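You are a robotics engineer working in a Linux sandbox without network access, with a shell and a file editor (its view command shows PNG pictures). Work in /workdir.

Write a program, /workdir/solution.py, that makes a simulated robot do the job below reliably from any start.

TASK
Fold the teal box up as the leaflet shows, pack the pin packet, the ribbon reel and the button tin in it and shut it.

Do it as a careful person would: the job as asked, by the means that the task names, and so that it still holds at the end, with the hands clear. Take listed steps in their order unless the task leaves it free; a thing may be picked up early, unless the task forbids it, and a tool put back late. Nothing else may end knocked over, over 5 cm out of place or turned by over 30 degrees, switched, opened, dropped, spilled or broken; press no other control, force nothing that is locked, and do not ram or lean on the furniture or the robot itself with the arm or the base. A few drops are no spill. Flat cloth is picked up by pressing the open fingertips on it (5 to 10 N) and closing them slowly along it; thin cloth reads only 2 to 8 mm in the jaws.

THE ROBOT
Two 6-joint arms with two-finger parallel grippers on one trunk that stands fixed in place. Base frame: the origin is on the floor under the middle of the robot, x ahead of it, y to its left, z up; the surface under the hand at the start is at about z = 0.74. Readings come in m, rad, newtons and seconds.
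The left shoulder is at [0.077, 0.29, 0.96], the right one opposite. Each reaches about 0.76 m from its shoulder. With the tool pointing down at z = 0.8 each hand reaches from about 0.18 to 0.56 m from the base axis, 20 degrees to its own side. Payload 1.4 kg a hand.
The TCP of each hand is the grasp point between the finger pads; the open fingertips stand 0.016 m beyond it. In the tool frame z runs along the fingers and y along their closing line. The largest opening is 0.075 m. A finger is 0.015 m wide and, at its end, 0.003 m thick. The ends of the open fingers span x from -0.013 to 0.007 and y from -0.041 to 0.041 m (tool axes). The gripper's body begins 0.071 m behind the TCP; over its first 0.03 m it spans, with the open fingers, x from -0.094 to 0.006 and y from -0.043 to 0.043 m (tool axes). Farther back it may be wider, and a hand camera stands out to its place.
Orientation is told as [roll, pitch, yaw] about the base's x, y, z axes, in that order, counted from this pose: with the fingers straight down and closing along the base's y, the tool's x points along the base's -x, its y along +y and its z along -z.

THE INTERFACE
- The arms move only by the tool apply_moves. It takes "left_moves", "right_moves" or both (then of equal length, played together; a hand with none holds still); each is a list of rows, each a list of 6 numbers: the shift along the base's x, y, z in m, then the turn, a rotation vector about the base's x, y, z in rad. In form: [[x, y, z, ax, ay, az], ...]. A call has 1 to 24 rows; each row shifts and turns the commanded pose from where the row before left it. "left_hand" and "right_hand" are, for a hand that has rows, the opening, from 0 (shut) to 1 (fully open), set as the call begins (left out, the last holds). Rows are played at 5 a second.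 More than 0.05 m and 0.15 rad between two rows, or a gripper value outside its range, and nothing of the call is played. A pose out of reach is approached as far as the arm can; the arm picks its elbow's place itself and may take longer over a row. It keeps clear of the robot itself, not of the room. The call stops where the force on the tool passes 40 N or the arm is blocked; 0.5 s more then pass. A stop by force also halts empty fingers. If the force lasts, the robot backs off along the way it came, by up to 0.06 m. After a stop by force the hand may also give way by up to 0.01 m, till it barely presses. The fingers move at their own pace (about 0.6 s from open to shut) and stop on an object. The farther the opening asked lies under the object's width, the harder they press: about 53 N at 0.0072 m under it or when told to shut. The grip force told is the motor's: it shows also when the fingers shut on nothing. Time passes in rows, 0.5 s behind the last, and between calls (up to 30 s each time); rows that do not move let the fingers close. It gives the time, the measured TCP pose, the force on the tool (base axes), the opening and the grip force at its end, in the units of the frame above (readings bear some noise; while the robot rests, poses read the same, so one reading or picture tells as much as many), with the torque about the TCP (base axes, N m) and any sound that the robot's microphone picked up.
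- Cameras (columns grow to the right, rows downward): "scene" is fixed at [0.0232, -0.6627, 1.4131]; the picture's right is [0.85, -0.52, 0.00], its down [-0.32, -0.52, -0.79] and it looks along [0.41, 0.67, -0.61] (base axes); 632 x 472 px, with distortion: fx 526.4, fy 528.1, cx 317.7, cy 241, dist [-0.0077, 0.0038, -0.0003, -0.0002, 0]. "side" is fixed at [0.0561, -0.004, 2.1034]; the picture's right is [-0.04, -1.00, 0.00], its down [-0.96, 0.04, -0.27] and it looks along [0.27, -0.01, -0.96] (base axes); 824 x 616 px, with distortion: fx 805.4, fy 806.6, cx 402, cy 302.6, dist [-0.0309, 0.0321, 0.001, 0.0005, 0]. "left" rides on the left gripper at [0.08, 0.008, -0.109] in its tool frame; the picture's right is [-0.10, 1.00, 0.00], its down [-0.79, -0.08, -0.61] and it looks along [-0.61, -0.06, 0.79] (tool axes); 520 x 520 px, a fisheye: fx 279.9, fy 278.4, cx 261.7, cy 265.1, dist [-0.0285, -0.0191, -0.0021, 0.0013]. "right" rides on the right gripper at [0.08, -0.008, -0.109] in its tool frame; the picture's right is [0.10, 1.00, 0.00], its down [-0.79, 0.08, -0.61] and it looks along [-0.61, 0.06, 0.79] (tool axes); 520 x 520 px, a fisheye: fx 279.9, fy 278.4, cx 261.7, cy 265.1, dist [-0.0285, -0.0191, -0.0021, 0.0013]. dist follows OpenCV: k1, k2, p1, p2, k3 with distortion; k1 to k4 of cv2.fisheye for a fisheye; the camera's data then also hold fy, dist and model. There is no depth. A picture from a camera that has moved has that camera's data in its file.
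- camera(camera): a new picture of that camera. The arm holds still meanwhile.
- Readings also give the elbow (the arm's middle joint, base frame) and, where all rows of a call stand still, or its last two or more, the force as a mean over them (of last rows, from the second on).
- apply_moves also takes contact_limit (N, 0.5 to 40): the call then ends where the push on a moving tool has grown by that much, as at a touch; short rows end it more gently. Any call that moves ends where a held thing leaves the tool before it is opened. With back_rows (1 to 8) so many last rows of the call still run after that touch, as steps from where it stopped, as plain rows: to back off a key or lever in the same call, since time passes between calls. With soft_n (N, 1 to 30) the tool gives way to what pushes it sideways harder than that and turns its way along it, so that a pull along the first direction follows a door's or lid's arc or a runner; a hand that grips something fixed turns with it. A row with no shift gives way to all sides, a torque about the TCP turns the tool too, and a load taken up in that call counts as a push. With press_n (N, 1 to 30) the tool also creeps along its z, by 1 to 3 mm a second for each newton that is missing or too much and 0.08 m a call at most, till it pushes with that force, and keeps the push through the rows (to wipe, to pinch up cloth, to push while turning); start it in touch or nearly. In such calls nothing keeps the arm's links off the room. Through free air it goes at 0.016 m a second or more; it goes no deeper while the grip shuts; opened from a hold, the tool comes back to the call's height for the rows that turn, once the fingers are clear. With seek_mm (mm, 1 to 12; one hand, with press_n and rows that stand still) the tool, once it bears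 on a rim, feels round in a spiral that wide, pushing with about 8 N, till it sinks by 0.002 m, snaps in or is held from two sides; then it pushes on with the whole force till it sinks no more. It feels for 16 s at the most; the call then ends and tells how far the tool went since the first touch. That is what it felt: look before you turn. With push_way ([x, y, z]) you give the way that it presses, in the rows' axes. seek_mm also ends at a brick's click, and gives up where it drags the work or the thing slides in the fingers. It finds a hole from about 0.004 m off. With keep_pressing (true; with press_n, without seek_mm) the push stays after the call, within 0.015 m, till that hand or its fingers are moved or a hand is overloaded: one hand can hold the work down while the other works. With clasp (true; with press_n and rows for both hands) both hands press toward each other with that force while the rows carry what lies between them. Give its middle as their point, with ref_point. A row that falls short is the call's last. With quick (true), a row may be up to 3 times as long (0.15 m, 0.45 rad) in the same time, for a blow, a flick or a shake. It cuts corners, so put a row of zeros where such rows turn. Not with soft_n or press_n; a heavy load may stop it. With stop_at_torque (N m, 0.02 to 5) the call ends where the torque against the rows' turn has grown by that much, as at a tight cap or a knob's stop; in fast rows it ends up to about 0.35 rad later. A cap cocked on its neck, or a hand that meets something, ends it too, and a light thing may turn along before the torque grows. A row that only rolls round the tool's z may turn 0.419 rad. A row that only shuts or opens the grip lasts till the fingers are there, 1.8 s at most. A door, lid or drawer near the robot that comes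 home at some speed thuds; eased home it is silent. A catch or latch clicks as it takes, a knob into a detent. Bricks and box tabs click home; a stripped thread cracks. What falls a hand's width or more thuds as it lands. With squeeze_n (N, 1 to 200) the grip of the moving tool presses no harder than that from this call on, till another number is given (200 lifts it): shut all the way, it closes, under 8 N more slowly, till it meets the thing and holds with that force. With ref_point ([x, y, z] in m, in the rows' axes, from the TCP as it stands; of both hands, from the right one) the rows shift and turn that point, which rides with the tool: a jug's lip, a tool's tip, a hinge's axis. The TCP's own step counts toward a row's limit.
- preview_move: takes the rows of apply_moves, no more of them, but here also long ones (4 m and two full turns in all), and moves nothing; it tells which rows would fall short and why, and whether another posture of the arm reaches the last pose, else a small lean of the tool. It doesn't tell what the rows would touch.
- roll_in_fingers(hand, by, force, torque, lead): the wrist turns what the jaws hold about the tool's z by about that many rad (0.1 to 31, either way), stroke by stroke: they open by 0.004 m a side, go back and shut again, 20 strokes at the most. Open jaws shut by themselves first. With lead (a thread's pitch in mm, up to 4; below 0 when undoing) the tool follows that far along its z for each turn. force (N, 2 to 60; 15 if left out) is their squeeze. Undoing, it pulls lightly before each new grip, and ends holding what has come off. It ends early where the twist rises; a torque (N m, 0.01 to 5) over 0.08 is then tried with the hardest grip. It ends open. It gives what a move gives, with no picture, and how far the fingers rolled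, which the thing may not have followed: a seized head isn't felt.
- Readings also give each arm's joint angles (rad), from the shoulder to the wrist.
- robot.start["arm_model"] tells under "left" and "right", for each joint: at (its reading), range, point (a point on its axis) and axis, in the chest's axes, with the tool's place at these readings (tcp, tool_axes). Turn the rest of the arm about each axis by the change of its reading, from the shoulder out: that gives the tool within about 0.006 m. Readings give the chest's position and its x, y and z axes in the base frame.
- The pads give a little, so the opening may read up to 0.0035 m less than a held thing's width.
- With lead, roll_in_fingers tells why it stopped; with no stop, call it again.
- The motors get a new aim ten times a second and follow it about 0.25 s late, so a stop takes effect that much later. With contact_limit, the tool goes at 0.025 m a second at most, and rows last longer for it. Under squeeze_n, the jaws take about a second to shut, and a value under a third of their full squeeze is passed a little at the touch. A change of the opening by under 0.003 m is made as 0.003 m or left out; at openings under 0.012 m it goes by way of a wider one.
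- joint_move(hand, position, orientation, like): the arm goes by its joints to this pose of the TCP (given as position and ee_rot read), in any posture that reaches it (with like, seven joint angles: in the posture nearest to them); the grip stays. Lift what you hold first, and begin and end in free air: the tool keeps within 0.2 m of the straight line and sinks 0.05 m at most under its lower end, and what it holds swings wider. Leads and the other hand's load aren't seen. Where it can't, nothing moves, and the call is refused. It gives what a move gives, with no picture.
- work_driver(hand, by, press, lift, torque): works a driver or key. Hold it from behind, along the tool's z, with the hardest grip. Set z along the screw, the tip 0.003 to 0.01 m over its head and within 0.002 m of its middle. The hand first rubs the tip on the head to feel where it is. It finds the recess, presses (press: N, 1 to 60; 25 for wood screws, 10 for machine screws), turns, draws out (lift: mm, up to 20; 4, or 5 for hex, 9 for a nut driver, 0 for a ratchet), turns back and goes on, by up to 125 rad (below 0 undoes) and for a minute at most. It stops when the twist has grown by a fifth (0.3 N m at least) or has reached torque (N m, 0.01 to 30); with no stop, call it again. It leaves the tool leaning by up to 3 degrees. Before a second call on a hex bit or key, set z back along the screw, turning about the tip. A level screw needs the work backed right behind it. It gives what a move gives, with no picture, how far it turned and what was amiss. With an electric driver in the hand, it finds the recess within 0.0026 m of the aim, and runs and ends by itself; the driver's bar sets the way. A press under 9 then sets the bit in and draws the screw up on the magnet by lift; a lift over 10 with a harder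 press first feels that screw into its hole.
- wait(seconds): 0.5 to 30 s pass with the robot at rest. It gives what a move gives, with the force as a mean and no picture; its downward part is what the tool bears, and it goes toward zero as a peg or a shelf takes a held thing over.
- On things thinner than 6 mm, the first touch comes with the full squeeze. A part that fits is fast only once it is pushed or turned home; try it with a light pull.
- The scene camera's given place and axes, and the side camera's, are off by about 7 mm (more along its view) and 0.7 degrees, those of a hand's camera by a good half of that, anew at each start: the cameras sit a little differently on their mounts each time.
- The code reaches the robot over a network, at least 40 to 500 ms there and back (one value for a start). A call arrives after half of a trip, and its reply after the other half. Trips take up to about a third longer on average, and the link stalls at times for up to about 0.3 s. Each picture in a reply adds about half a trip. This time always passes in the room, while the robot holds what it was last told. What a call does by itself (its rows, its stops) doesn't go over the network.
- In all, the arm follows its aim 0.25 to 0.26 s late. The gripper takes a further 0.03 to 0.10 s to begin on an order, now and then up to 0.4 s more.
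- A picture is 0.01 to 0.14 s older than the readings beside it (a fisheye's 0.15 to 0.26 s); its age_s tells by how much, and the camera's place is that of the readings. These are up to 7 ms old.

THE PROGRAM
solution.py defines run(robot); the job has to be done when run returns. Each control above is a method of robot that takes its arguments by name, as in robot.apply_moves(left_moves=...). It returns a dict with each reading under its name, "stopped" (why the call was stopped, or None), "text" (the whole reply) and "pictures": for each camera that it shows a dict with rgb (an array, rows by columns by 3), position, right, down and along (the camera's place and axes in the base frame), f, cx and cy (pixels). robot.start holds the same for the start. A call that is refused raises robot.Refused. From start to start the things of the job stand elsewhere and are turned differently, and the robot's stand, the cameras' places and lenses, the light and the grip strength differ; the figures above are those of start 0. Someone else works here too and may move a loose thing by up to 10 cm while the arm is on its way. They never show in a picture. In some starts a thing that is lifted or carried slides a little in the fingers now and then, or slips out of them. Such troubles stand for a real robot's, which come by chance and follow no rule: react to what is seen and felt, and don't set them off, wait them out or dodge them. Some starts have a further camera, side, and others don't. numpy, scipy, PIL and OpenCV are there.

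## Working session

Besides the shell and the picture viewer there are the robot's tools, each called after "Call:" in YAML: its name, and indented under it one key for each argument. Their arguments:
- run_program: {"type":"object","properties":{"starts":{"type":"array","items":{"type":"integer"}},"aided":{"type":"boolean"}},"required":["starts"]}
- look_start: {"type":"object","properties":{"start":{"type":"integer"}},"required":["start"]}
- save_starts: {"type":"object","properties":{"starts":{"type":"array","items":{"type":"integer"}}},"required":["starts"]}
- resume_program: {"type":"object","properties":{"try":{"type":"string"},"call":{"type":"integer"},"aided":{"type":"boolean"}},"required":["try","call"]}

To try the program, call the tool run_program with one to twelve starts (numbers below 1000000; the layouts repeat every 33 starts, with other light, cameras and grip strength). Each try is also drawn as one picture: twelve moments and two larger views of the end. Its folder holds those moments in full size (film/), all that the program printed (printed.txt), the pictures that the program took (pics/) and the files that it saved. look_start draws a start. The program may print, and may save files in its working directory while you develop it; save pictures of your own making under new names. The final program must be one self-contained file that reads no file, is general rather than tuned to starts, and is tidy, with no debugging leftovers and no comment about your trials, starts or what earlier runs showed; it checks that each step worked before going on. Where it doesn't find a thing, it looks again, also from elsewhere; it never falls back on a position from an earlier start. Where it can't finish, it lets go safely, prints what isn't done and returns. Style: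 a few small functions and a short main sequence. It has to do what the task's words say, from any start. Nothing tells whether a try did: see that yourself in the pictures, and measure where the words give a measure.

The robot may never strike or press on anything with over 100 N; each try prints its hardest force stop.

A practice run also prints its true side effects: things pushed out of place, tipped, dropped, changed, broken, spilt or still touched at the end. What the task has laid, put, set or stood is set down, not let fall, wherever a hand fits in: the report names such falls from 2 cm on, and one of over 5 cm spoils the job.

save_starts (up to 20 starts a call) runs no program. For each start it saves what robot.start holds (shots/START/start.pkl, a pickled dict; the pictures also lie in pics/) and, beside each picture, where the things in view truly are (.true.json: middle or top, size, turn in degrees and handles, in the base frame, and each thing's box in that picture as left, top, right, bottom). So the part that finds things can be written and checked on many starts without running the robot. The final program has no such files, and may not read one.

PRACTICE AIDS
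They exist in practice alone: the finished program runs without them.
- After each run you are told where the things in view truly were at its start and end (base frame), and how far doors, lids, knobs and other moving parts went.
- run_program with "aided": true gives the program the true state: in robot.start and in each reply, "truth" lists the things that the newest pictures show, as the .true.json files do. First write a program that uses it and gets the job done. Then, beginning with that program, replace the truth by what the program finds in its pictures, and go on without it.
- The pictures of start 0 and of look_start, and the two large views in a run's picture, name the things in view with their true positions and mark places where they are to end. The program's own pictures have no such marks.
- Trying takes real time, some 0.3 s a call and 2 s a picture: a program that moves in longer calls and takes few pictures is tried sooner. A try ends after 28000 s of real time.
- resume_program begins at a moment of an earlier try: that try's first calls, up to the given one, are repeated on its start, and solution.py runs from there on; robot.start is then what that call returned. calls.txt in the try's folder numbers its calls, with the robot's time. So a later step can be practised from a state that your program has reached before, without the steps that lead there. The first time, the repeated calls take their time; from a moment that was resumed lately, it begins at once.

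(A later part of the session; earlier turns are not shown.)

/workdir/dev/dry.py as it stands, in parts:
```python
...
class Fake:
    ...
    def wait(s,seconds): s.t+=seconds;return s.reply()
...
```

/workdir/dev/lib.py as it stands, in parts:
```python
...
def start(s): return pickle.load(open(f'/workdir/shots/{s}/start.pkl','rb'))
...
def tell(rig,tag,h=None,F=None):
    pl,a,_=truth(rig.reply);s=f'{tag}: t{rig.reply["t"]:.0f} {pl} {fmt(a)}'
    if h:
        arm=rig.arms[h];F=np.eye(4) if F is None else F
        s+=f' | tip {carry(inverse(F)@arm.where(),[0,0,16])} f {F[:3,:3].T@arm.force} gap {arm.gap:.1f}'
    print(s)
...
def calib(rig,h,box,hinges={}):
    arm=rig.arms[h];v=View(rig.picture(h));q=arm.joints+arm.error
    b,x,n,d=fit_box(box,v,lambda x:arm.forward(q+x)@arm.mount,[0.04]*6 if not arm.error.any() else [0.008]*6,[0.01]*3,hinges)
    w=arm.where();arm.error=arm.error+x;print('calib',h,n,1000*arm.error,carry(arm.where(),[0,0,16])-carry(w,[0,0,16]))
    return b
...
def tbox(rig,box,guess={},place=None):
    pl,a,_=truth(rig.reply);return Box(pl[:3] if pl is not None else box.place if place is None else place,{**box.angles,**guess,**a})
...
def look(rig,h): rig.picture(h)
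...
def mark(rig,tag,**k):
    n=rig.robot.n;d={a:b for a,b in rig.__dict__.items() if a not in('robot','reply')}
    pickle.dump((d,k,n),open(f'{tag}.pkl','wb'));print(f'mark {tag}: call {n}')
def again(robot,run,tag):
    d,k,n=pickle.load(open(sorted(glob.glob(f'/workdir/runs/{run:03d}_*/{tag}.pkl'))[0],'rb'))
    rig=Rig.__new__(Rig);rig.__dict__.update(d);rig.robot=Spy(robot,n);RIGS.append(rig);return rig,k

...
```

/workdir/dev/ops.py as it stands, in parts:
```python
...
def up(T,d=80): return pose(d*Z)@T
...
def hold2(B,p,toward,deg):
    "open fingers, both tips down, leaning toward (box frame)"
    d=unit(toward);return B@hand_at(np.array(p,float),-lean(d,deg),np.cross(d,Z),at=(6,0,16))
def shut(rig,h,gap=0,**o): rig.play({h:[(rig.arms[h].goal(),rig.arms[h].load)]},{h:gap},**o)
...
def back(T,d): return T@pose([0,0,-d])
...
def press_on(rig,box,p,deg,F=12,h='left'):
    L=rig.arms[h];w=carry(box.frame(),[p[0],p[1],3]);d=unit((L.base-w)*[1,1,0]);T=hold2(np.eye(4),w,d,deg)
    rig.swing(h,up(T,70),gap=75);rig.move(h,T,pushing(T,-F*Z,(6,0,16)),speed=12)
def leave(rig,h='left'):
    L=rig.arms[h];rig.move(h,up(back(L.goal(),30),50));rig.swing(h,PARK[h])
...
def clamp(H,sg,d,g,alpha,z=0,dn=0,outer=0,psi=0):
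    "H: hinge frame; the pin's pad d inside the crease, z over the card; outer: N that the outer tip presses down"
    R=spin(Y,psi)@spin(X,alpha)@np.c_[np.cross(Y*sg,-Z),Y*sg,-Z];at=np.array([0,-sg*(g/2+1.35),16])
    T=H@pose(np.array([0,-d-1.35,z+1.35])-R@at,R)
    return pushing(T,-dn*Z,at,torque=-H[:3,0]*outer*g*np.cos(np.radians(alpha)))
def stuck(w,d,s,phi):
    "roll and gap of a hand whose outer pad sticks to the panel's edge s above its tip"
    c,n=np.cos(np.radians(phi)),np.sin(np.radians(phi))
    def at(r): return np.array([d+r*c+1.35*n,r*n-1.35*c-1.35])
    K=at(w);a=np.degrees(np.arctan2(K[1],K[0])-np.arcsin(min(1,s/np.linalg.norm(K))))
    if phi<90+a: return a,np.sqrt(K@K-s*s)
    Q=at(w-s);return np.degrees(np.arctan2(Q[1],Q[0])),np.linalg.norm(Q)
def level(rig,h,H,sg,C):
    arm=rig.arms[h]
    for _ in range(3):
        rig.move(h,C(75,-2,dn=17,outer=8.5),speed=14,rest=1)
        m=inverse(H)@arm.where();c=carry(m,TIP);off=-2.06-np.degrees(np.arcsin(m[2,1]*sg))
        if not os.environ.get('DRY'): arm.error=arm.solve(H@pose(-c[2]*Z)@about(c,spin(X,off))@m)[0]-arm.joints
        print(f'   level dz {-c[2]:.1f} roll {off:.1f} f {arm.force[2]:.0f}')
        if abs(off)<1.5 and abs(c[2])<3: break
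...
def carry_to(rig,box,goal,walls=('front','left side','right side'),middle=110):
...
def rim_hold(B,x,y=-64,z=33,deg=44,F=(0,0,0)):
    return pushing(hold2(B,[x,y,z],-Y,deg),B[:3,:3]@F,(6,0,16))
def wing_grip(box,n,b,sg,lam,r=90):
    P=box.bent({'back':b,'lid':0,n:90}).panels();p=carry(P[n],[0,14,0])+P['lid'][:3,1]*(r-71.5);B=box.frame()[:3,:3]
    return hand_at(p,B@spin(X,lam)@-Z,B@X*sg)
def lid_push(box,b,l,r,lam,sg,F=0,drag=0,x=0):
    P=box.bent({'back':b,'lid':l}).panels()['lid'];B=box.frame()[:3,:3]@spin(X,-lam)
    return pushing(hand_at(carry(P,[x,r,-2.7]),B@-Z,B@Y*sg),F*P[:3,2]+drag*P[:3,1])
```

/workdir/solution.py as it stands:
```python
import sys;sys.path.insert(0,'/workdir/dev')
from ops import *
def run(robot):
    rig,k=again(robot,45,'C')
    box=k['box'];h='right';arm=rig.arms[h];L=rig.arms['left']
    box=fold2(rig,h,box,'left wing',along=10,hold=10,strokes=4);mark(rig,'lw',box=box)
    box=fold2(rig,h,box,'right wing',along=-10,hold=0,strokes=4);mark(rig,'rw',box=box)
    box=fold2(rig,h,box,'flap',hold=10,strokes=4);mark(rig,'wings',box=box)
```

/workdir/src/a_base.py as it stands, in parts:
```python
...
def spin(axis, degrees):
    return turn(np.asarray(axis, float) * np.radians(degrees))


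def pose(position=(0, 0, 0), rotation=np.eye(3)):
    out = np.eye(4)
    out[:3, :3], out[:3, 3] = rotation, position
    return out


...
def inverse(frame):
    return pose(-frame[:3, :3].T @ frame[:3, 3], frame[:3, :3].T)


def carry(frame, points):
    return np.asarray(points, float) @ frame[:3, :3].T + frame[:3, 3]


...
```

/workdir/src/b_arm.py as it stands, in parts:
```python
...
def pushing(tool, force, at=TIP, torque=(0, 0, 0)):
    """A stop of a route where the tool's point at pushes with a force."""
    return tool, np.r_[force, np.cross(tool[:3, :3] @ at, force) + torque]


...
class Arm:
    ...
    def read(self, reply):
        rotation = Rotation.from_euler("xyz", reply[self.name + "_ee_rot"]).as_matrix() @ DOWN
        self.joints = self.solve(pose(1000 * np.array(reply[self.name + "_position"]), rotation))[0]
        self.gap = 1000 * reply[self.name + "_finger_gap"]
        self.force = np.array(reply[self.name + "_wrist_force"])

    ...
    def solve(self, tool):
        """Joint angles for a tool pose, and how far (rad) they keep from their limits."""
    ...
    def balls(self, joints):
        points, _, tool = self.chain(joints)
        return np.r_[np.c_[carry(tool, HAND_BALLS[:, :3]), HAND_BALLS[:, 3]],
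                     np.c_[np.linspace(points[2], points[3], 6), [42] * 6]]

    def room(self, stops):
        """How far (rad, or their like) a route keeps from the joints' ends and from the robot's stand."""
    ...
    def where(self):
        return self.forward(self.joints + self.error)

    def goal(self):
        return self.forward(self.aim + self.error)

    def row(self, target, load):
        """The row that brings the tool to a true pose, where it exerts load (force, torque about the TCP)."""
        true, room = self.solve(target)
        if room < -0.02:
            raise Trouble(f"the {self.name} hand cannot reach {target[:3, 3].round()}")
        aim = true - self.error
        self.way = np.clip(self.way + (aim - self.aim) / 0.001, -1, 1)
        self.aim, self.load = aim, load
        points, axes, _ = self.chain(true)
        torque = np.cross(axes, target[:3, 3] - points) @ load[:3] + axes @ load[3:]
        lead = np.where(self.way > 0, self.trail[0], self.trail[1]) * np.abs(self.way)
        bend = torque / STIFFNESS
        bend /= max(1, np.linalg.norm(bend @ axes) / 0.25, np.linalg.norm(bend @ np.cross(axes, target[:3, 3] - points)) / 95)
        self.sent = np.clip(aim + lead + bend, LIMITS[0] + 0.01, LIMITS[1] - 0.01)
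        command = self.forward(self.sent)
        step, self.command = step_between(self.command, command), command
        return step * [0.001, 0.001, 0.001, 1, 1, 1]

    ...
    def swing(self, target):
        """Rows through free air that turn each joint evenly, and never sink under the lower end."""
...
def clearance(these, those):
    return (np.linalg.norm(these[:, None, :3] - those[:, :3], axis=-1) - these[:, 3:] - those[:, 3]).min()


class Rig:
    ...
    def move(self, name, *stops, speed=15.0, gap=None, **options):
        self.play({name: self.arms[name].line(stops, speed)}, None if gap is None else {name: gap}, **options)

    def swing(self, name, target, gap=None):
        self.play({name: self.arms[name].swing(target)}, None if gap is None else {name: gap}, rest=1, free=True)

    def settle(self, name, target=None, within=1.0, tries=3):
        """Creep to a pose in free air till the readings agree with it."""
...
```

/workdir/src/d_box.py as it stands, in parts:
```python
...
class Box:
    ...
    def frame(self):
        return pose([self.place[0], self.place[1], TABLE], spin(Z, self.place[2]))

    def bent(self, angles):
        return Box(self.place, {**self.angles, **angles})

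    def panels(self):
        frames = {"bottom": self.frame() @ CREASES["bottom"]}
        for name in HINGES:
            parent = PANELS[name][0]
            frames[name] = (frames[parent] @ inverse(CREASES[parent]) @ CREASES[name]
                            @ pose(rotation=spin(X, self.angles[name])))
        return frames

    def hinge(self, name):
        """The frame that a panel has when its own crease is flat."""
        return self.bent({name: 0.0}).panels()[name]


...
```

```bash
cd /workdir; for r in 030 031 032 034 035 036; do echo "== $r"; sed -n '4,30p' runs/${r}_*/solution.py | cut -c1-260 | grep -a 'again\|sweeper\|roll\|press_on\|hold'; grep -av '^\[\|^   P\|^mark\|^calib\|^  File\|^    \|^Trace' runs/${r}_*/printed.txt | sed 's/ 74[0-9]\. *[0-9]*\.\]/]/; s/L[BF][0-9]* //g; s/R[BF][0-9]* //g' | cut -c1-150; done
```

```text
== 030
    rig,k=again(robot,29,'held')
    rig.move('left',up(L.goal(),60));slim_hold(rig,box,(0,52),42,flip=-1);tell(rig,'held','left',B)
    def S(c,r,th,lam,F,sg): p,nv=polar(c,r,th);return sweeper(B,*(p-2.7*nv),lam,gap,sg,F*nv)
        [sweeper(B,-46,36,18,gap,sg,(-1,-7))],[sweeper(B,-46,18,5,gap,sg,(-2,-4))]]
    shut(rig,h,40);rig.move(h,up(T,70));tell(rig,'free',h,B);look(rig,h);mark(rig,'rolled',box=tbox(rig,box))
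 push: t321 [ 387. -323.  -33. ] LS83 RF77
 over: t325 [ 389. -323.  -33. ] F3 Rim2 B3 LS83 RF77
 under: t332 [ 388. -322.  -33. ] F2 Rim2 B2 LS83 RS82 RF77
scooped s1: t335 [ 388. -323.  -33. ] F7 Rim9 In10 B4 LS83 | tip [ -31.9 -137.8   39.8] f [0.  1.4 0.5] gap 2.2
f40: t337 [ 387. -322.  -34. ] F14 Rim10 In9 B6 LS83 | tip [ -32.8 -131.1   50.6] f [-0.3 -7.4  0.7] gap 2.2
front: t340 [ 386. -322.  -34. ] F91 LS83 RS78 | tip [-31.9 -71.9  73. ] f [-0.3 -4.1  2.3] gap 2.2
free: t346 [ 388. -324.  -33. ] F45 LS83 | tip [ -29.8 -154.8   96.3] f [-0.1  0.2 -0.6] gap 30.2
lib.Trouble: a move was stopped: stopped in row 11 (left hand): the arm was blocked (hand on something outside); the commanded pose is now the measure
== 031
    rig,k=again(robot,30,'front')
    def S(c,r,th,lam,F,sg): p,nv=polar(c,r,th);return sweeper(B,*(p-2.7*nv),lam,gap,sg,F*nv)
        [sweeper(B,-46,36,18,gap,sg,(-1,-7))],[sweeper(B,-46,18,5,gap,sg,(-2,-4))]]
    shut(rig,h,40);rig.move(h,up(T,70));tell(rig,'free',h,B);look(rig,h);mark(rig,'rolled',box=tbox(rig,box))
sweep0: t354 [ 388. -324.  -33. ] F85 Rim4 In3 LS83 RS77 | tip [ -2.4 -99.4  74.6] f [-1.3 -0.5  1.3] gap 34.0
sweep1: t356 [ 388. -324.  -33. ] F97 Rim12 In7 LS76 RS76 | tip [ -1.4 -80.9  61.5] f [ 0.3 -4.9  3.4] gap 33.7
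sweep2: t357 [ 388. -324.  -33. ] F101 Rim57 In9 LS72 RS73 | tip [ -1.9 -65.4  43.2] f [ 0.4 -3.1 10.6] gap 34.3
sweep3: t359 [ 388. -324.  -33. ] F102 Rim59 In7 LS72 RS73 | tip [ -2.7 -65.1  41.9] f [ 0.3 -6.4 22.4] gap 34.4
sweep4: t361 [ 388. -324.  -33. ] F102 Rim61 In7 LS72 RS73 | tip [ -2.1 -66.8  46.7] f [-0.2 -5.2 28.4] gap 34.1
shut: t364 [ 388. -324.  -33. ] F101 Rim67 In3 LS74 RS74 | tip [ -1.1 -53.2  47.5] f [-2.5 -1.4 26.9] gap 0.0
free: t367 [ 388. -324.  -33. ] F83 Rim42 In2 LS74 RS74 | tip [ -0.1 -77.6  84. ] f [-0.3 -1.7 -0.3] gap 40.0
== 032
    rig,k=again(robot,31,'sweep')
    def S(c,r,th,lam,F): p,nv=polar(c,r,th);return sweeper(B,*(p-2.7*nv),lam,gap,sg,F*nv if np.isscalar(F) else F)
        [sweeper(B,-44,36,12,gap,sg,(-3,-7))],[sweeper(B,-44,27,8,gap,sg,(-3,-6))],[sweeper(B,-44,18,5,gap,sg,(-3,-4))]]
    shut(rig,h,40);rig.move(h,up(T,90));tell(rig,'free',h,B);look(rig,h);mark(rig,'rolled',box=tbox(rig,box))
sweep0: t354 [ 388. -324.  -33. ] F85 Rim4 In3 LS83 RS77 | tip [  -3.1 -102.5   75.2] f [-1.8 -2.2  0. ] gap 40.0
sweep1: t356 [ 388. -324.  -33. ] F93 Rim10 In6 LS82 RS76 | tip [ -2.4 -89.9  60.6] f [ 0.6 -2.6  5.5] gap 39.8
sweep2: t357 [ 388. -324.  -33. ] F94 Rim4 In2 LS80 RS76 | tip [ -3.2 -94.6  47.8] f [ 0.4 -2.   7.3] gap 39.9
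sweep3: t358 [ 388. -324.  -33. ] F94 Rim4 In2 LS80 RS76 | tip [ -3.3 -94.6  47.5] f [ 1.4 -3.8 10.9] gap 40.0
sweep4: t360 [ 388. -324.  -33. ] F93 Rim3 In3 LS80 RS76 | tip [ -4.8 -96.3  35.3] f [ 0.2 -2.4  3.2] gap 39.9
sweep5: t361 [ 388. -324.  -33. ] F92 Rim5 In4 LS80 RS76 | tip [ -4.5 -96.8  28.9] f [-0.1 -3.9  3.8] gap 39.8
sweep6: t362 [ 388. -324.  -33. ] F94 Rim7 In6 LS80 RS76 | tip [ -4.7 -97.4  22. ] f [ 1.4 -4.3  9. ] gap 39.8
sweep7: t364 [ 388. -324.  -33. ] F98 Rim9 In5 LS75 RS75 | tip [ -4.5 -98.3  16.5] f [-1.4 -4.6  6.2] gap 39.7
sweep8: t365 [ 388. -324.  -33. ] F101 Rim8 In4 LS72 RS74 | tip [ -3.7 -98.   14.1] f [-2.4 -4.9  6.7] gap 39.7
shut: t368 [ 388. -324.  -33. ] F98 Rim12 In10 LS70 RS71 | tip [ -5.2 -84.   11.4] f [-1.3 -3.   1.1] gap 0.0
free: t371 [ 391. -321.  -33.  769.   16.] F84 Rim2 In2 Lid7 LS67 RS66 | tip [  0.8 -82.2 104.5] f [ 0.4 -1.  -0.9] gap 39.9
== 034
    rig,k=again(robot,31,'sweep')
    def S(c,r,th,lam,F): p,nv=polar(c,r,th);return sweeper(B,*(p-2.7*nv),lam,gap,sg,F*nv if np.isscalar(F) else F)
        [sweeper(B,-44,36,12,gap,sg,(-3,-7))],[sweeper(B,-44,27,8,gap,sg,(-3,-6))],[sweeper(B,-44,18,5,gap,sg,(-3,-4))]]
    shut(rig,h,40);rig.move(h,up(T,90));tell(rig,'free',h,B);look(rig,h);mark(rig,'rolled',box=tbox(rig,box))
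sweep0: t354 [ 388. -324.  -33. ] F85 Rim4 In3 LS83 RS77 | tip [ -2.  -99.9  77.3] f [-1.6 -2.3 -0.1] gap 40.0
   finger [-78.6  77.2] want [-79.3  79.4]
sweep1: t356 [ 388. -324.  -33. ] F95 Rim11 In7 LS79 RS76 | tip [ -0.8 -79.1  77.7] f [ 0.5 -3.6  2.3] gap 39.7
   finger [-57.9  79.7] want [-65.2  79.8]
sweep2: t357 [ 388. -324.  -33. ] F98 Rim11 In7 LS75 RS76 | tip [ -1.  -78.   72.9] f [ 0.4 -3.8  3.7] gap 39.7
   finger [-56.8  75.1] want [-57.6  76.4]
sweep3: t358 [ 388. -324.  -33. ] F101 Rim13 In8 LS72 RS74 | tip [ -1.  -77.6  63.4] f [ 0.7 -5.1  2.3] gap 39.7
   finger [-56.4  65.6] want [-51.4  71.7]
sweep4: t359 [ 388. -324.  -33. ] F103 Rim12 In8 LS71 RS72 | tip [ -1.1 -78.1  60. ] f [ 0.7 -3.   7.4] gap 40.0
   finger [-57.   62.8] want [-46.8  64.8]
sweep5: t361 [ 388. -324.  -33. ] F104 Rim5 In2 LS69 RS70 | tip [ -3.2 -85.4  47.1] f [ 0.6 -3.2  9.4] gap 40.0
   finger [-64.3  50. ] want [-43.5  56.2]
sweep6: t362 [ 388. -324.  -33. ] F106 Rim5 In2 LS68 RS68 | tip [ -3.3 -83.9  46.3] f [ 1.  -4.1 16. ] gap 40.0
   finger [-62.8  49.2] want [-42.6  47.2]
sweep7: t363 [ 388. -324.  -33. ] F109 Rim5 LS65 RS65 | tip [ -3.1 -82.7  44.3] f [ 0.5 -3.9 21.8] gap 40.1
   finger [-61.7  47.7] want [-44.  36.]
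sweep8: t365 [ 388. -324.  -33. ] F112 Rim8 LS60 RS60 | tip [ -2.7 -79.5  44.1] f [-2.3 -5.6 24.6] gap 40.1
   finger [-58.4  46.5] want [-44.  27.]
sweep9: t366 [ 388. -324.  -33. ] F119 Rim10 LS53 RS52 | tip [ -2.4 -74.5  42.5] f [-1.9 -4.  26.5] gap 40.0
   finger [-53.2  44.2] want [-44.  18.]
shut: t369 [ 388. -324.  -33. ] F127 Rim7 LS40 RS40 | tip [ -1.8 -50.6  41.3] f [-0.7  0.7 21. ] gap 0.0
free: t372 [ 389. -323.  -33.  763.   13.] F93 Rim2 Lid6 LS60 RS60 | tip [ -1.1 -77.7 103.3] f [-0.6  0.2 -1.8] gap 39.9
== 035
    rig,k=again(robot,31,'sweep')
    rig.move('left',up(L.goal(),60));hold_ear(rig,box);tell(rig,'held','left',B);look(rig,'left');mark(rig,'held',box=box,sg=sg)
    def S(c,r,th,lam,F): p,nv=polar(c,r,th);return sweeper(B,*(p-2.7*nv),lam,gap,sg,F*nv if np.isscalar(F) else F)
        [sweeper(B,-44,36,12,gap,sg,(-3,-7))],[sweeper(B,-44,27,8,gap,sg,(-3,-6))],[sweeper(B,-44,18,5,gap,sg,(-3,-4))]]
    shut(rig,h,40);rig.move(h,up(T,90));tell(rig,'free',h,B);look(rig,h);mark(rig,'rolled',box=tbox(rig,box))
held: t364 [ 385. -315.  -35. ] F45 LS84 | tip [-54.7  72.4  25.1] f [-3.7  3.3 10.4] gap 2.1
sweep0: t369 [ 385. -315.  -34. ] F85 Rim4 In3 LS85 | tip [  0.8 -98.2  77. ] f [-1.8 -1.1 -0.4] gap 40.1
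   finger [-76.9  77.1] want [-79.3  79.4]
sweep1: t371 [ 396. -311.  -28. ] F91 Rim9 In7 LS86 RS77 | tip [ 14.2 -72.9  75.5] f [ 0.5 -4.1  1.7] gap 39.8
   finger [-51.8  78.1] want [-65.2  79.8]
sweep2: t372 [ 400. -310.  -27. ] F92 Rim11 In9 LS85 RS76 | tip [ 19.3 -66.6  72.5] f [ 3.  -2.4  1.2] gap 39.8
   finger [-45.5  75.6] want [-57.6  76.4]
sweep3: t373 [ 401. -309.  -26. ] F92 Rim16 In12 LS84 RS76 | tip [ 20.4 -62.   69.4] f [ 2.  -3.   4.8] gap 39.9
   finger [-41.1  73.2] want [-51.4  71.7]
sweep4: t374 [ 401. -309.  -26. ] F92 Rim27 In12 LS84 RS76 | tip [ 17.9 -60.5  62.1] f [ 1.9 -2.   7.4] gap 40.1
   finger [-39.7  66.5] want [-46.8  64.8]
sweep5: t376 [ 401. -309.  -26. ] F92 Rim41 In12 LS84 RS78 | tip [ 16.9 -59.1  55. ] f [ 2.4 -0.2  9.9] gap 40.1
   finger [-38.4  60. ] want [-43.5  56.2]
sweep6: t377 [ 401. -309.  -26. ] F91 Rim68 In12 LS84 RS84 | tip [ 15.4 -56.   45. ] f [ 2.1  0.6 11. ] gap 40.5
   finger [-35.3  50.2] want [-42.6  47.2]
sweep7: t378 [ 401. -309.  -26. ] F91 Rim67 In23 LS85 RS85 | tip [ 15.6 -57.8  42.4] f [ 1.7  1.4 15.7] gap 40.7
   finger [-37.2  47.7] want [-44.  36.]
sweep8: t380 [ 400. -309.  -26. ] F91 Rim67 In26 LS85 RS85 | tip [ 15.7 -56.7  42.4] f [-1.3 -1.3 19.5] gap 40.5
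   finger [-35.8  46.7] want [-44.  27.]
sweep9: t381 [ 400. -309.  -26. ] F91 Rim64 In38 LS85 RS86 | tip [ 15.8 -57.1  41.6] f [-0.5 -2.  23.6] gap 40.4
   finger [-36.1  44.9] want [-44.  18.]
shut: t384 [ 400. -309.  -26. ] F90 Rim68 In107 LS88 RS88 | tip [ 16.9 -55.2  36.2] f [-0.1  1.8 18.3] gap 9.9
free: t388 [ 392. -313.  -31. ] F52 Rim38 In57 LS88 | tip [ -0.6 -71.3 103.1] f [ 0.2  1.1 -0.1] gap 39.9
== 036
    rig,k=again(robot,35,'sw6')
    rig.move(h,T(-73,25,0,0)[0],gap=40,speed=8,rest=3);tell(rig,'open',h,B);rig.move(h,up(arm.goal(),90));tell(rig,'free',h,B);look(rig,h);mark(rig,'rolled',box=tbox(rig,box))
ready: t379 [ 401. -309.  -26. ] F91 Rim67 In25 LS85 RS85 | tip [  7.  -76.   48.5] f [-0.9 -2.9 17.1] gap 39.9
shut: t382 [ 401. -309.  -26. ] F90 Rim63 In78 LS86 RS86 | tip [  7.1 -71.1  38.4] f [ 2.2 -0.5 14.6] gap 16.9
z24: t384 [ 400. -309.  -26. ] F90 Rim66 In100 LS87 RS87 | tip [  7.1 -74.3  34.1] f [ 0.4 -1.3 16.6] gap 12.5
z18: t385 [ 400. -309.  -26. ] F90 Rim70 In109 LS88 RS88 | tip [  7.  -75.4  29.5] f [-1.7  0.4 19. ] gap 9.1
z12: t387 [ 400. -309.  -26. ] F90 Rim70 In109 LS88 RS88 | tip [  6.9 -75.4  29.3] f [-1.4  0.4 23.8] gap 9.1
z8: t388 [ 400. -309.  -26. ] F90 Rim70 In109 LS88 RS88 | tip [  7.  -75.7  28.7] f [-1.6  0.2 25.9] gap 9.1
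open: t390 [ 393. -314.  -30. ] F83 Rim45 In89 LS90 RS88 | tip [ -6.4 -72.9  20.9] f [-0.5  1.7 -3.2] gap 40.0
free: t393 [ 401. -341.  -26.  788.   21.] F74 Rim33 In85 B12 LS92 LW2 RS86 | tip [  6.1 -80.8  94.4] f [  1.1  -1.  -10.6] gap 41.8
```

```bash
cd /workdir; python3 - <<'E'
import re
s=open('src/b_arm.py').read()
s=s.replace("np.linalg.norm(bend @ axes) / 0.25","np.linalg.norm(bend @ axes) / 0.29").replace("target[:3, 3] - points)) / 95)","target[:3, 3] - points)) / 112)")
open('src/b_arm.py','w').write(s)
E
cat >> dev/ops.py <<'E'
def fold3(rig,h,box,n,along=0,top=31,sq=14,dn=18,end=175,hold=0,sp=22,strokes=6):
    arm=rig.arms[h];w=OUTLINES[n][:,1].max();DRY=os.environ.get('DRY')
    H=box.hinge(n)@pose(along*X)
    sg=max((1,-1),key=lambda s:room(arm,[clamp(H,s,75-w,75,a) for a in (0,top)]+[clamp(H,s,71-w,75,0,60)]))
    for k in range(strokes):
        phi=box.angles[n];H=box.hinge(n)@pose(along*X);edge=w*np.cos(np.radians(phi));margin=7;d=75-margin-edge;s=max(0,w*np.sin(np.radians(phi))-1)
        C=lambda *a,**k:clamp(H,sg,d,*a,**k);say=lambda t:tell(rig,t,h,H)
        if k==0: rig.swing(h,C(75,-2,60)[0],gap=75);rig.move(h,C(75,-2,30),free=True,speed=12);rig.settle(h);calib(rig,h,box)
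        rig.settle(h,C(75,-2,8)[0],within=2);rig.move(h,C(75,-2),speed=10)
        level(rig,h,H,sg,C)
        rig.move(h,C(75-margin,-2,dn=dn,outer=2.5),gap=0,squeeze_n=7,rest=4);g0=68 if DRY else arm.gap;dd=g0-edge
        way=[(p,)+stuck(w,dd,s,p) for p in np.arange(phi+10,125,12)];way=[x for x in way if x[1]<top and x[0]<100+x[1]]
        rig.move(h,*[C(g,a,dn=dn,outer=-6*np.cos(np.radians(p))) for p,a,g in way],C(way[-1][2]-2,top,dn=dn),speed=sp,gap=0,squeeze_n=sq,rest=1);say(f' stroke{k} {g0:.0f} {phi:.0f}>{way[-1][0]:.0f}')
        g=arm.gap;through=way[-1][0]>100 and g<dd/np.cos(np.radians(top))-3;a=top
        if through:
            r=dd*np.sin(np.radians(top))+1
            way=[stuck(r,dd,0,p) for p in np.linspace(90+top,end,4)[1:]]
            rig.move(h,*[C(g,a,dn=dn+4,outer=13) for a,g in way],speed=12,rest=2);say(' press');g=arm.gap
            if hold: rig.robot.wait(seconds=hold)
            rig.move(h,C(g,top,dn=14),speed=25)
        rig.move(h,C(g+(75-g)*.3,top*.9,dn=15),C(75,top*.6,dn=15),C(75,5,dn=15),gap=75,squeeze_n=200,speed=25)
        pin=carry(inverse(H)@arm.where(),[0,-sg*38.85,16]);H=H@pose([pin[0],pin[1]+d+1.35,0]);say(f' open {pin}')
        rig.move(h,C(75,5),C(75,0,60 if through else 10),speed=20);look(rig,h);say(' free')
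        box=tbox(rig,box,{n:(phi+19)})
        if through: break
    return box
E
cat > solution.py <<'E'
import sys;sys.path.insert(0,'/workdir/dev')
from ops import *
def run(robot):
    rig,k=again(robot,40,'rolled')
    box=k['box'];h='right';arm=rig.arms[h];L=rig.arms['left']
    box=box.bent({n:90 for n in HINGES if 'side' in n or 'ear' in n or n in('front','rim','inner')})
    leave(rig)
    box=carry_to(rig,box,(365,-345,-28));mark(rig,'W',box=box)
    box=fold3(rig,h,box,'right wing',along=-10,hold=10);mark(rig,'rw',box=box)
    box=fold3(rig,h,box,'left wing',along=10,hold=10);mark(rig,'lw',box=box)
    box=fold3(rig,h,box,'flap',hold=5);mark(rig,'wings',box=box)
    box=carry_to(rig,box,(400,-160,-190));mark(rig,'C',box=box)
E
python3 dev/dry.py 2>&1 | grep -av '^ *File\|\^\^\|level\|open\|free' | tail -30
```

```text
[168] 
carry front 0 1 21
carried: t22 room 0.22 arms 66 table 29
 stroke0 68 0>58: t37 room 0.11 arms 245 table 50
 stroke1 68 19>89: t50 room 0.24 arms 241 table 48
 stroke2 68 38>108: t63 room 0.30 arms 234 table 45
 press: t66 room 0.71 arms 235 table 45
 stroke0 68 1>59: t97 room 0.16 arms 191 table 50
 stroke1 68 20>90: t110 room 0.14 arms 195 table 48
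 stroke2 68 39>109: t123 room 0.10 arms 199 table 45
 press: t126 room 0.12 arms 240 table 45
 stroke0 68 1>59: t157 room 0.25 arms 207 table 51
 stroke1 68 20>90: t170 room 0.39 arms 240 table 48
 stroke2 68 39>109: t184 room 0.45 arms 242 table 46
 press: t187 room 0.76 arms 272 table 46
carry left side 25 -1 21
carried: t215 room 0.07 arms 222 table 89
```

Call:
resume_program:
  try: "040_start26"
  call: 167
  aided: true

```text
start 26: the program crashed; ended at 547 s after 56 calls; force stops 1, the hardest at 40 N; side effects: notions lid is still touched; picture: runs/048_start26/film.png
truly, at the start (base frame, m): teal box middle [0.429, -0.182, 0.741], turned -87.0 degrees; pin packet middle [0.438, 0.128, 0.756], turned -87.0 degrees; teal box inside top [0.431, -0.182, 0.743], turned -87.0 degrees; ribbon reel middle [0.363, 0.122, 0.756], turned 90.0 degrees; button tin middle [0.287, 0.131, 0.756], turned -98.0 degrees; teal box left front ear middle [0.323, -0.085, 0.741], turned to -0.0 degrees (shut 90.0, open 0.0); goods tray middle [0.363, 0.127, 0.745], turned -90.0 degrees; teal box wall top middle [0.306, -0.189, 0.741], turned to -0.0 degrees (shut 90.0, open 0.0); teal box front wall middle [0.331, -0.188, 0.741], turned to -0.0 degrees (shut 90.0, open 0.0); teal box inner wall middle [0.282, -0.191, 0.741], turned to 0.0 degrees (shut 90.0, open 0.0); teal box left side middle [0.423, -0.079, 0.741], turned to 0.0 degrees (shut 90.0, open 0.0); teal box right front ear middle [0.335, -0.291, 0.741], turned to -0.0 degrees (shut 90.0, open 0.0); teal box right side middle [0.435, -0.285, 0.741], turned to 0.0 degrees (shut 90.0, open 0.0); teal box left back ear middle [0.521, -0.074, 0.741], turned to 0.0 degrees (shut 90.0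, open 0.0); teal box back wall middle [0.527, -0.177, 0.741], turned to -0.0 degrees (shut 90.0, open 0.0); teal box right back ear middle [0.533, -0.28, 0.741], turned to 0.0 degrees (shut 90.0, open 0.0)
truly, at the end (base frame, m): teal box middle [0.36, -0.342, 0.742], turned -28.0 degrees; pin packet middle [0.438, 0.128, 0.756], turned -87.0 degrees; teal box inside top [0.361, -0.341, 0.743], turned -28.0 degrees; ribbon reel middle [0.363, 0.122, 0.756], turned 90.0 degrees; button tin middle [0.287, 0.131, 0.756], turned -98.0 degrees; teal box left lid wing middle [0.369, -0.127, 0.742], turned to 1.1 degrees (shut 90.0, open 0.0); teal box lid middle [0.45, -0.174, 0.741], turned to 0.0 degrees (shut 90.0, open 0.0); teal box lid flap middle [0.492, -0.096, 0.742], turned to 1.2 degrees (shut 90.0, open 0.0); teal box left back ear middle [0.346, -0.246, 0.763], turned to 79.4 degrees (shut 90.0, open 0.0); teal box back wall middle [0.406, -0.256, 0.741], turned to -0.0 degrees (shut 90.0, open 0.0); teal box right lid wing middle [0.516, -0.206, 0.757], turned to 103.3 degrees (shut 90.0, open 0.0); teal box right back ear middle [0.447, -0.301, 0.763], turned to 80.0 degrees (shut 90.0, open 0.0); teal box left side middle [0.288, -0.304, 0.763], turned to 89.2 degrees (shut 90.0, open 0.0); goods tray middle [0.363, 0.127, 0.745], turned -90.0 degrees; teal box right side middle [0.432, -0.381, 0.763], turned to 89.2 degrees (shut 90.0, open 0.0); teal box inner wall middle [0.327, -0.404, 0.765], turned to 100.5 degrees (shut 90.0, open 0.0)
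truly, parts that move: teal box left front ear turns from 90 (shut) to 0 (open) degrees: -0 at the start, -0 to 89.6 on the way, 89.5 at the end; teal box wall top turns from 90 (shut) to 0 (open) degrees: -0 at the start, -0 to 79.6 on the way, 78.3 at the end; teal box front wall turns from 90 (shut) to 0 (open) degrees: -0 at the start, -0 to 89.6 on the way, 89.4 at the end; teal box inner wall turns from 90 (shut) to 0 (open) degrees: 0 at the start, 0 to 100.9 on the way, 100.5 at the end; teal box left side turns from 90 (shut) to 0 (open) degrees: 0 at the start, 0 to 89.3 on the way, 89.2 at the end; teal box right front ear turns from 90 (shut) to 0 (open) degrees: -0 at the start, -0 to -0 on the way, -0 at the end; teal box right side turns from 90 (shut) to 0 (open) degrees: 0 at the start, 0 to 89.3 on the way, 89.2 at the end; teal box left back ear turns from 90 (shut) to 0 (open) degrees: 0 at the start, 0 to 79.5 on the way, 79.4 at the end
 0.2 -0.8 14.4] gap 41.0
 open [  1.9 -33.9   1.4]: t483 [ 358. -342.  -28.  742.    0.] In100 LS89 LB79 RS89 RB80 RW2 | tip [-0.   4.2  5. ] f [ 1.3 -2.2 17.3] gap 74.9
 free: t485 [ 358. -342.  -28.  742.    0.] In100 LS89 LB79 RS89 RB80 RW2 | tip [-2.   9.  11.4] f [ 2.  -1.3 -0.7] gap 75.0
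   level dz 0.1 roll 0.1 f 21
 stroke1 71 2>60: t496 [ 359. -342.  -28.  742.    0.] In100 LS89 LB79 RS89 RB80 RW28 | tip [  3.4 -15.2  16. ] f [-1.  -0.3 16.5] gap 53.6
 open [  0.8 -34.1   1.5]: t497 [ 360. -342.  -28.  742.    0.] In100 LS89 LB79 RS89 RB80 RW28 | tip [-0.2  4.2  5. ] f [-0.1 -1.7 17.1] gap 74.9
 free: t499 [ 360. -342.  -28.  742.    0.] In100 LS89 LB79 RS89 RB80 RW28 | tip [-5.1 14.1 14.6] f [ 2.4 -1.9  1.7] gap 75.0
   level dz 0.1 roll -0.1 f 20
 stroke2 69 28>122: t510 [ 361. -343.  -28.  742.    0.] In100 LS89 LB79 RS89 RB80 RW112 | tip [  4.  -21.6  11.9] f [ 0.8  2.6 13.9] gap 34.0
 press: t513 [ 361. -343.  -28.  742.    0.] In100 LS89 LB79 RS89 RB80 RW172 | tip [  3.6 -26.5   2.4] f [ 0.5 -1.6 23.6] gap 15.2
 open [  1.7 -33.    1.8]: t527 [ 361. -343.  -28.  742.    0.] In100 LS89 LB79 RS89 RB80 RW103 | tip [0.2 0.2 5.9] f [ 1.6 -0.9 17.9] gap 74.4
 free: t529 [ 361. -343.  -28.  742.    0.] In100 LS89 LB79 RS89 RB80 RW103 | tip [-2.7  1.3 56.9] f [ 1.3 -2.5 -0.4] gap 74.6
mark rw: call 211
calib right 102 [  4.  -35.4  54.8 -59.2 -15.5  16.1] [0.4 1.3 0.6]
   level dz -0.7 roll -0.1 f 23
[223] stops so far: 1, the hardest at 40 N
[223] stopped in row 2 (right hand): the force on the tool passed its limit at 40 N (the readings are from after the stop); the commanded pose is now the measured one
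Traceback (most recent call last):
  File "solution.py", line 10, in run
    box=fold3(rig,h,box,'left wing',along=10,hold=10);mark(rig,'lw',box=box)
  File "/workdir/dev/ops.py", line 224, in fold3
    rig.move(h,C(75-margin,-2,dn=dn,outer=2.5),gap=0,squeeze_n=7,rest=4);g0=68 if DRY else arm.gap;dd=g0-edge
    ~~~~~~~~^^^^^^^^^^^^^^^^^^^^^^^^^^^^^^^^^^^^^^^^^^^^^^^^^^^^^^^^^^^^
  File "lib", line 253, in move
  File "lib", line 247, in play
lib.Trouble: a move was cut short: stopped in row 2 (right hand): the force on the tool passed its limit at 40 N (the readings are from after the stop); the commanded pose is now the measured one
```

```bash
cd /workdir; python3 - <<'E'
s=open('dev/ops.py').read()
a=s.index('def fold3')
s=s[:a]+s[a:].replace("rig.move(h,C(75-margin,-2,dn=dn,outer=2.5),gap=0,squeeze_n=7,rest=4)","rig.move(h,C(75,-2,dn=13,outer=3));rig.move(h,C(75-margin,-2,dn=13,outer=3),gap=0,squeeze_n=7,rest=4)")
open('dev/ops.py','w').write(s)
E
cat > solution.py <<'E'
import sys;sys.path.insert(0,'/workdir/dev')
from ops import *
def run(robot):
    rig,k=again(robot,48,'rw')
    box=k['box'];h='right';arm=rig.arms[h];L=rig.arms['left']
    box=fold3(rig,h,box,'left wing',along=10,hold=10);mark(rig,'lw',box=box)
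    box=fold3(rig,h,box,'flap',hold=5);mark(rig,'wings',box=box)
    box=carry_to(rig,box,(400,-160,-190));mark(rig,'C',box=box);B=box.frame()
    press_on(rig,box,(0,-5),40,F=10);tell(rig,'held','left',B);box=tbox(rig,box);mark(rig,'held',box=box)
    n='right wing';W=lambda b,sg:wing_grip(box,n,b,sg,-25+b*65/90)
    sg=max((1,-1),key=lambda s:room(arm,[W(b,s) for b in range(0,95,15)]))
    rig.swing(h,up(W(0,sg),60),gap=40);rig.move(h,W(0,sg),speed=12);shut(rig,h,squeeze_n=12,rest=4)
    P=lambda b,f:pushing(W(b,sg),f*box.bent({'back':b}).panels()['lid'][:3,2])
    for a,b in((0,30),(30,60),(60,93)): rig.move(h,*[P(x,2) for x in np.linspace(a,b,4)[1:]],speed=15);tell(rig,f'b{b}',h,B)
    rig.robot.wait(seconds=5)
    rig.move(h,*[P(x,0) for x in np.linspace(90,52,4)],speed=20);shut(rig,h,35,squeeze_n=200);rig.move(h,back(arm.goal(),60));look(rig,h);tell(rig,'raised',h,B)
    leave(rig);box=tbox(rig,box,{'back':50});mark(rig,'raised',box=box)
E
python3 dev/dry.py 2>&1 | grep -av '^ *File\|\^\^\|level\|open\|free' | tail -12
```

```text
 press: t47 room 0.14 arms 237 table 47
 stroke0 68 1>59: t80 room 0.29 arms 205 table 52
 stroke1 68 20>90: t94 room 0.45 arms 236 table 49
 stroke2 68 39>109: t109 room 0.47 arms 238 table 47
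 press: t112 room 0.77 arms 269 table 47
carry left side 25 -1 21
carried: t140 room 0.05 arms 221 table 89
held: t146 room 0.39 arms 14 table 30
b30: t161 room 0.21 arms 33 table 75
b60: t163 room 0.33 arms -1 table 155
b93: t165 room 0.07 arms -54 table 129
raised: t176 room 0.11 arms -54 table 134
```

```bash
cd /workdir; cat > /tmp/t.py <<'E'
import sys;sys.path.insert(0,'/workdir/dev')
from ops import *
st=start(26);L=Arm('left',st);R=Arm('right',st)
for place in [(400,-160,-190),(400,-160,-180),(420,-160,-200)]:
  box=Box(place).bent({n:90 for n in HINGES if n not in('back','lid')});B=box.frame();res=[]
  for x in(-30,-15,0):
   for y in(-30,-15):
    for az in(0,15,30):
     for deg in(42,48):
      T=hold2(B,[x,y,3],spin(Z,az)@-Y,deg);rl=L.room([T,up(T,70)])
      if rl<0.05: continue
      bl=L.balls(L.solve(T)[0])
      loc=carry(inverse(B),bl[:8,:3]);low=(loc[:,2]-bl[:8,3]).min()
      for n in('left wing','right wing'):
       for top in(30,38):
        for sg in(1,-1):
         W=[wing_grip(box,n,b,sg,-25+b*(top+25)/90,r=100) for b in range(0,95,15)];rr=R.room(W)
         if rr<0.05: continue
         res.append((round(min(clearance(bl,R.balls(R.solve(w)[0])) for w in W)),x,y,az,deg,n,top,sg,round(rl,2),round(rr,2),round(low)))
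  print(place);[print('  ',r) for r in sorted(res)[::-1][:3]];[print('  ',r) for r in sorted(r for r in res if r[6]==38 and r[2]==-15)[::-1][:2]]
E
python3 /tmp/t.py
```

```text
(400, -160, -190)
   (22, -30, -15, 0, 48, 'right wing', 30, 1, np.float64(0.61), np.float64(0.21), 57)
   (21, -30, -30, 0, 48, 'right wing', 30, 1, np.float64(0.7), np.float64(0.21), 57)
   (20, -30, -30, 15, 48, 'right wing', 30, 1, np.float64(0.82), np.float64(0.21), 57)
   (0, -30, -15, 0, 48, 'right wing', 38, 1, np.float64(0.61), np.float64(0.11), 57)
   (-4, -15, -15, 0, 48, 'right wing', 38, 1, np.float64(0.79), np.float64(0.11), 57)
(400, -160, -180)
   (59, 0, -15, 30, 48, 'left wing', 30, -1, np.float64(0.59), np.float64(0.11), 57)
   (58, 0, -15, 30, 42, 'left wing', 30, -1, np.float64(0.69), np.float64(0.11), 62)
   (57, 0, -30, 30, 48, 'left wing', 30, -1, np.float64(0.59), np.float64(0.11), 57)
(420, -160, -200)
   (14, -15, -30, 0, 48, 'right wing', 30, 1, np.float64(0.18), np.float64(0.09), 57)
   (13, -15, -30, 15, 48, 'right wing', 30, 1, np.float64(0.75), np.float64(0.09), 57)
   (13, -30, -30, 15, 48, 'right wing', 30, 1, np.float64(0.55), np.float64(0.09), 57)
```

```bash
cd /workdir; cat > solution.py <<'E'
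import sys;sys.path.insert(0,'/workdir/dev')
from ops import *
def run(robot):
    rig,k=again(robot,48,'rw')
    box=k['box'];h='right';arm=rig.arms[h];L=rig.arms['left']
    box=fold3(rig,h,box,'left wing',along=10,hold=10);mark(rig,'lw',box=box)
    box=fold3(rig,h,box,'flap',hold=5);mark(rig,'wings',box=box)
    box=carry_to(rig,box,(400,-160,-182));mark(rig,'C',box=box);B=box.frame()
    rig.swing(h,up(wing_grip(box,'left wing',0,-1,-25),100))
    T=hold2(B,[0,-15,3],spin(Z,30)@-Y,45);rig.swing('left',up(T,90),gap=75);rig.move('left',T,pushing(T,-10*Z,(6,0,16)),speed=12)
    tell(rig,'held','left',B);box=tbox(rig,box);mark(rig,'held',box=box)
    n='left wing';W=lambda b,sg:wing_grip(box,n,b,sg,-25+b*57/90,r=100)
    sg=max((1,-1),key=lambda s:room(arm,[W(b,s) for b in range(0,95,15)]))
    rig.swing(h,up(W(0,sg),50),gap=40);rig.settle(h);calib(rig,h,box);rig.move(h,W(0,sg),speed=12);shut(rig,h,squeeze_n=12,rest=4)
    def P(b,f):
        Q=box.bent({'back':b}).panels()['lid'];return pushing(W(b,sg),f*Q[:3,2])
    for a,b in((0,30),(30,60),(60,91)): rig.move(h,*[P(x,2) for x in np.linspace(a,b,4)[1:]],speed=15);tell(rig,f'b{b}',h,B)
    rig.robot.wait(seconds=5)
    rig.move(h,*[P(x,0) for x in np.linspace(90,52,4)],speed=20);shut(rig,h,35,squeeze_n=200);rig.move(h,back(arm.goal(),50));look(rig,h);tell(rig,'raised',h,B)
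    leave(rig);box=tbox(rig,box,{'back':50});mark(rig,'raised',box=box);B=box.frame()
    T=rim_hold(B,0)[0];rig.swing('left',up(T,70),gap=75);rig.move('left',T,rim_hold(B,0,F=(0,0,-9)),speed=10);tell(rig,'rim','left',B);mark(rig,'rim',box=box)
    def S(b,l,r,lam,F=2,drag=-1.3): return lid_push(box,b,l,r,lam,sg,F,drag)
    b0=box.angles['back']
    way=[[(b0,0,132,58,0,0),(70,0,131,55,1.2,-.8),(90,0,130,50,1.6,-1)],[(91,12,129,47),(91,28,127,44)],[(91,40,125,40)],[(90,52,123,36)],[(90,64,121,32)],[(90,76,120,28)],[(90,84,120,25,3,0)],[(90,90,120,25,6,0)],[(90,90,120,25,14,0)]]
    sg=max((1,-1),key=lambda s:room(arm,[lid_push(box,*w[:4],s) for st in way for w in st]))
    rig.swing(h,up(S(b0-15,0,150,45,0,0)[0],80),gap=0);rig.move(h,S(b0-12,0,140,58,0,0))
    for i,st in enumerate(way):
        rig.move(h,*[S(*w) for w in st],speed=10);look(rig,'side');tell(rig,f'{st[-1]}',h,B)
        if i==1: leave(rig);mark(rig,'half',box=box,sg=sg)
    rig.robot.wait(seconds=5);rig.move(h,up(arm.goal(),10),speed=5);tell(rig,'off');rig.move(h,up(arm.goal(),110));look(rig,h);tell(rig,'end');rig.robot.wait(seconds=10)
E
python3 dev/dry.py 2>&1 | grep -av '^ *File\|\^\^\|level\|open\|free' | tail -20
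```

```text
 stroke2 68 39>109: t44 room 0.13 arms 196 table 47
 press: t47 room 0.14 arms 237 table 47
 stroke0 68 1>59: t80 room 0.29 arms 205 table 52
 stroke1 68 20>90: t94 room 0.45 arms 236 table 49
 stroke2 68 39>109: t109 room 0.47 arms 238 table 47
 press: t112 room 0.77 arms 269 table 47
carry left side 25 -1 21
carried: t140 room 0.08 arms 225 table 89
held: t149 room 0.27 arms 190 table 17
b30: t157 room 0.34 arms 142 table 44
b60: t159 room 0.38 arms 86 table 158
b91: t161 room 0.05 arms 53 table 186
raised: t171 room 0.06 arms 53 table 188
rim: t185 room 0.30 arms 97 table 32
   JOINTS right [-36.  73. 113. 156. -35.  19.] -0.02507391982052254
Traceback (most recent call last):
lib.Trouble: the right hand cannot reach [ 404. -361.  939.]
```

```bash
cd /workdir; python3 - <<'E'
s=open('dev/ops.py').read()
s=s.replace("B=box.frame()[:3,:3]@spin(X,-lam)\n","B=box.frame()[:3,:3]@spin(Y,22)@spin(X,-lam)\n")
open('dev/ops.py','w').write(s)
E
python3 dev/dry.py 2>&1 | grep -av '^ *File\|\^\^\|level\|open\|free' | tail -14
```

```text
b91: t161 room 0.05 arms 53 table 186
raised: t171 room 0.06 arms 53 table 188
rim: t185 room 0.30 arms 97 table 32
(90, 0, 130, 50, 1.6, -1): t197 room 0.11 arms 128 table 108
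(91, 28, 127, 44): t199 room 0.52 arms 62 table 175
(91, 40, 125, 40): t208 room 0.30 arms 77 table 64
(90, 52, 123, 36): t209 room 0.49 arms 285 table 152
(90, 64, 121, 32): t211 room 0.47 arms 272 table 135
(90, 76, 120, 28): t212 room 0.46 arms 266 table 116
(90, 84, 120, 25, 3, 0): t214 room 0.46 arms 265 table 104
(90, 90, 120, 25, 6, 0): t215 room 0.46 arms 267 table 91
(90, 90, 120, 25, 14, 0): t217 room 0.46 arms 270 table 91
off: t225 room 0.46 arms 265 table 92
end: t227 room 0.46 arms 234 table 115
```

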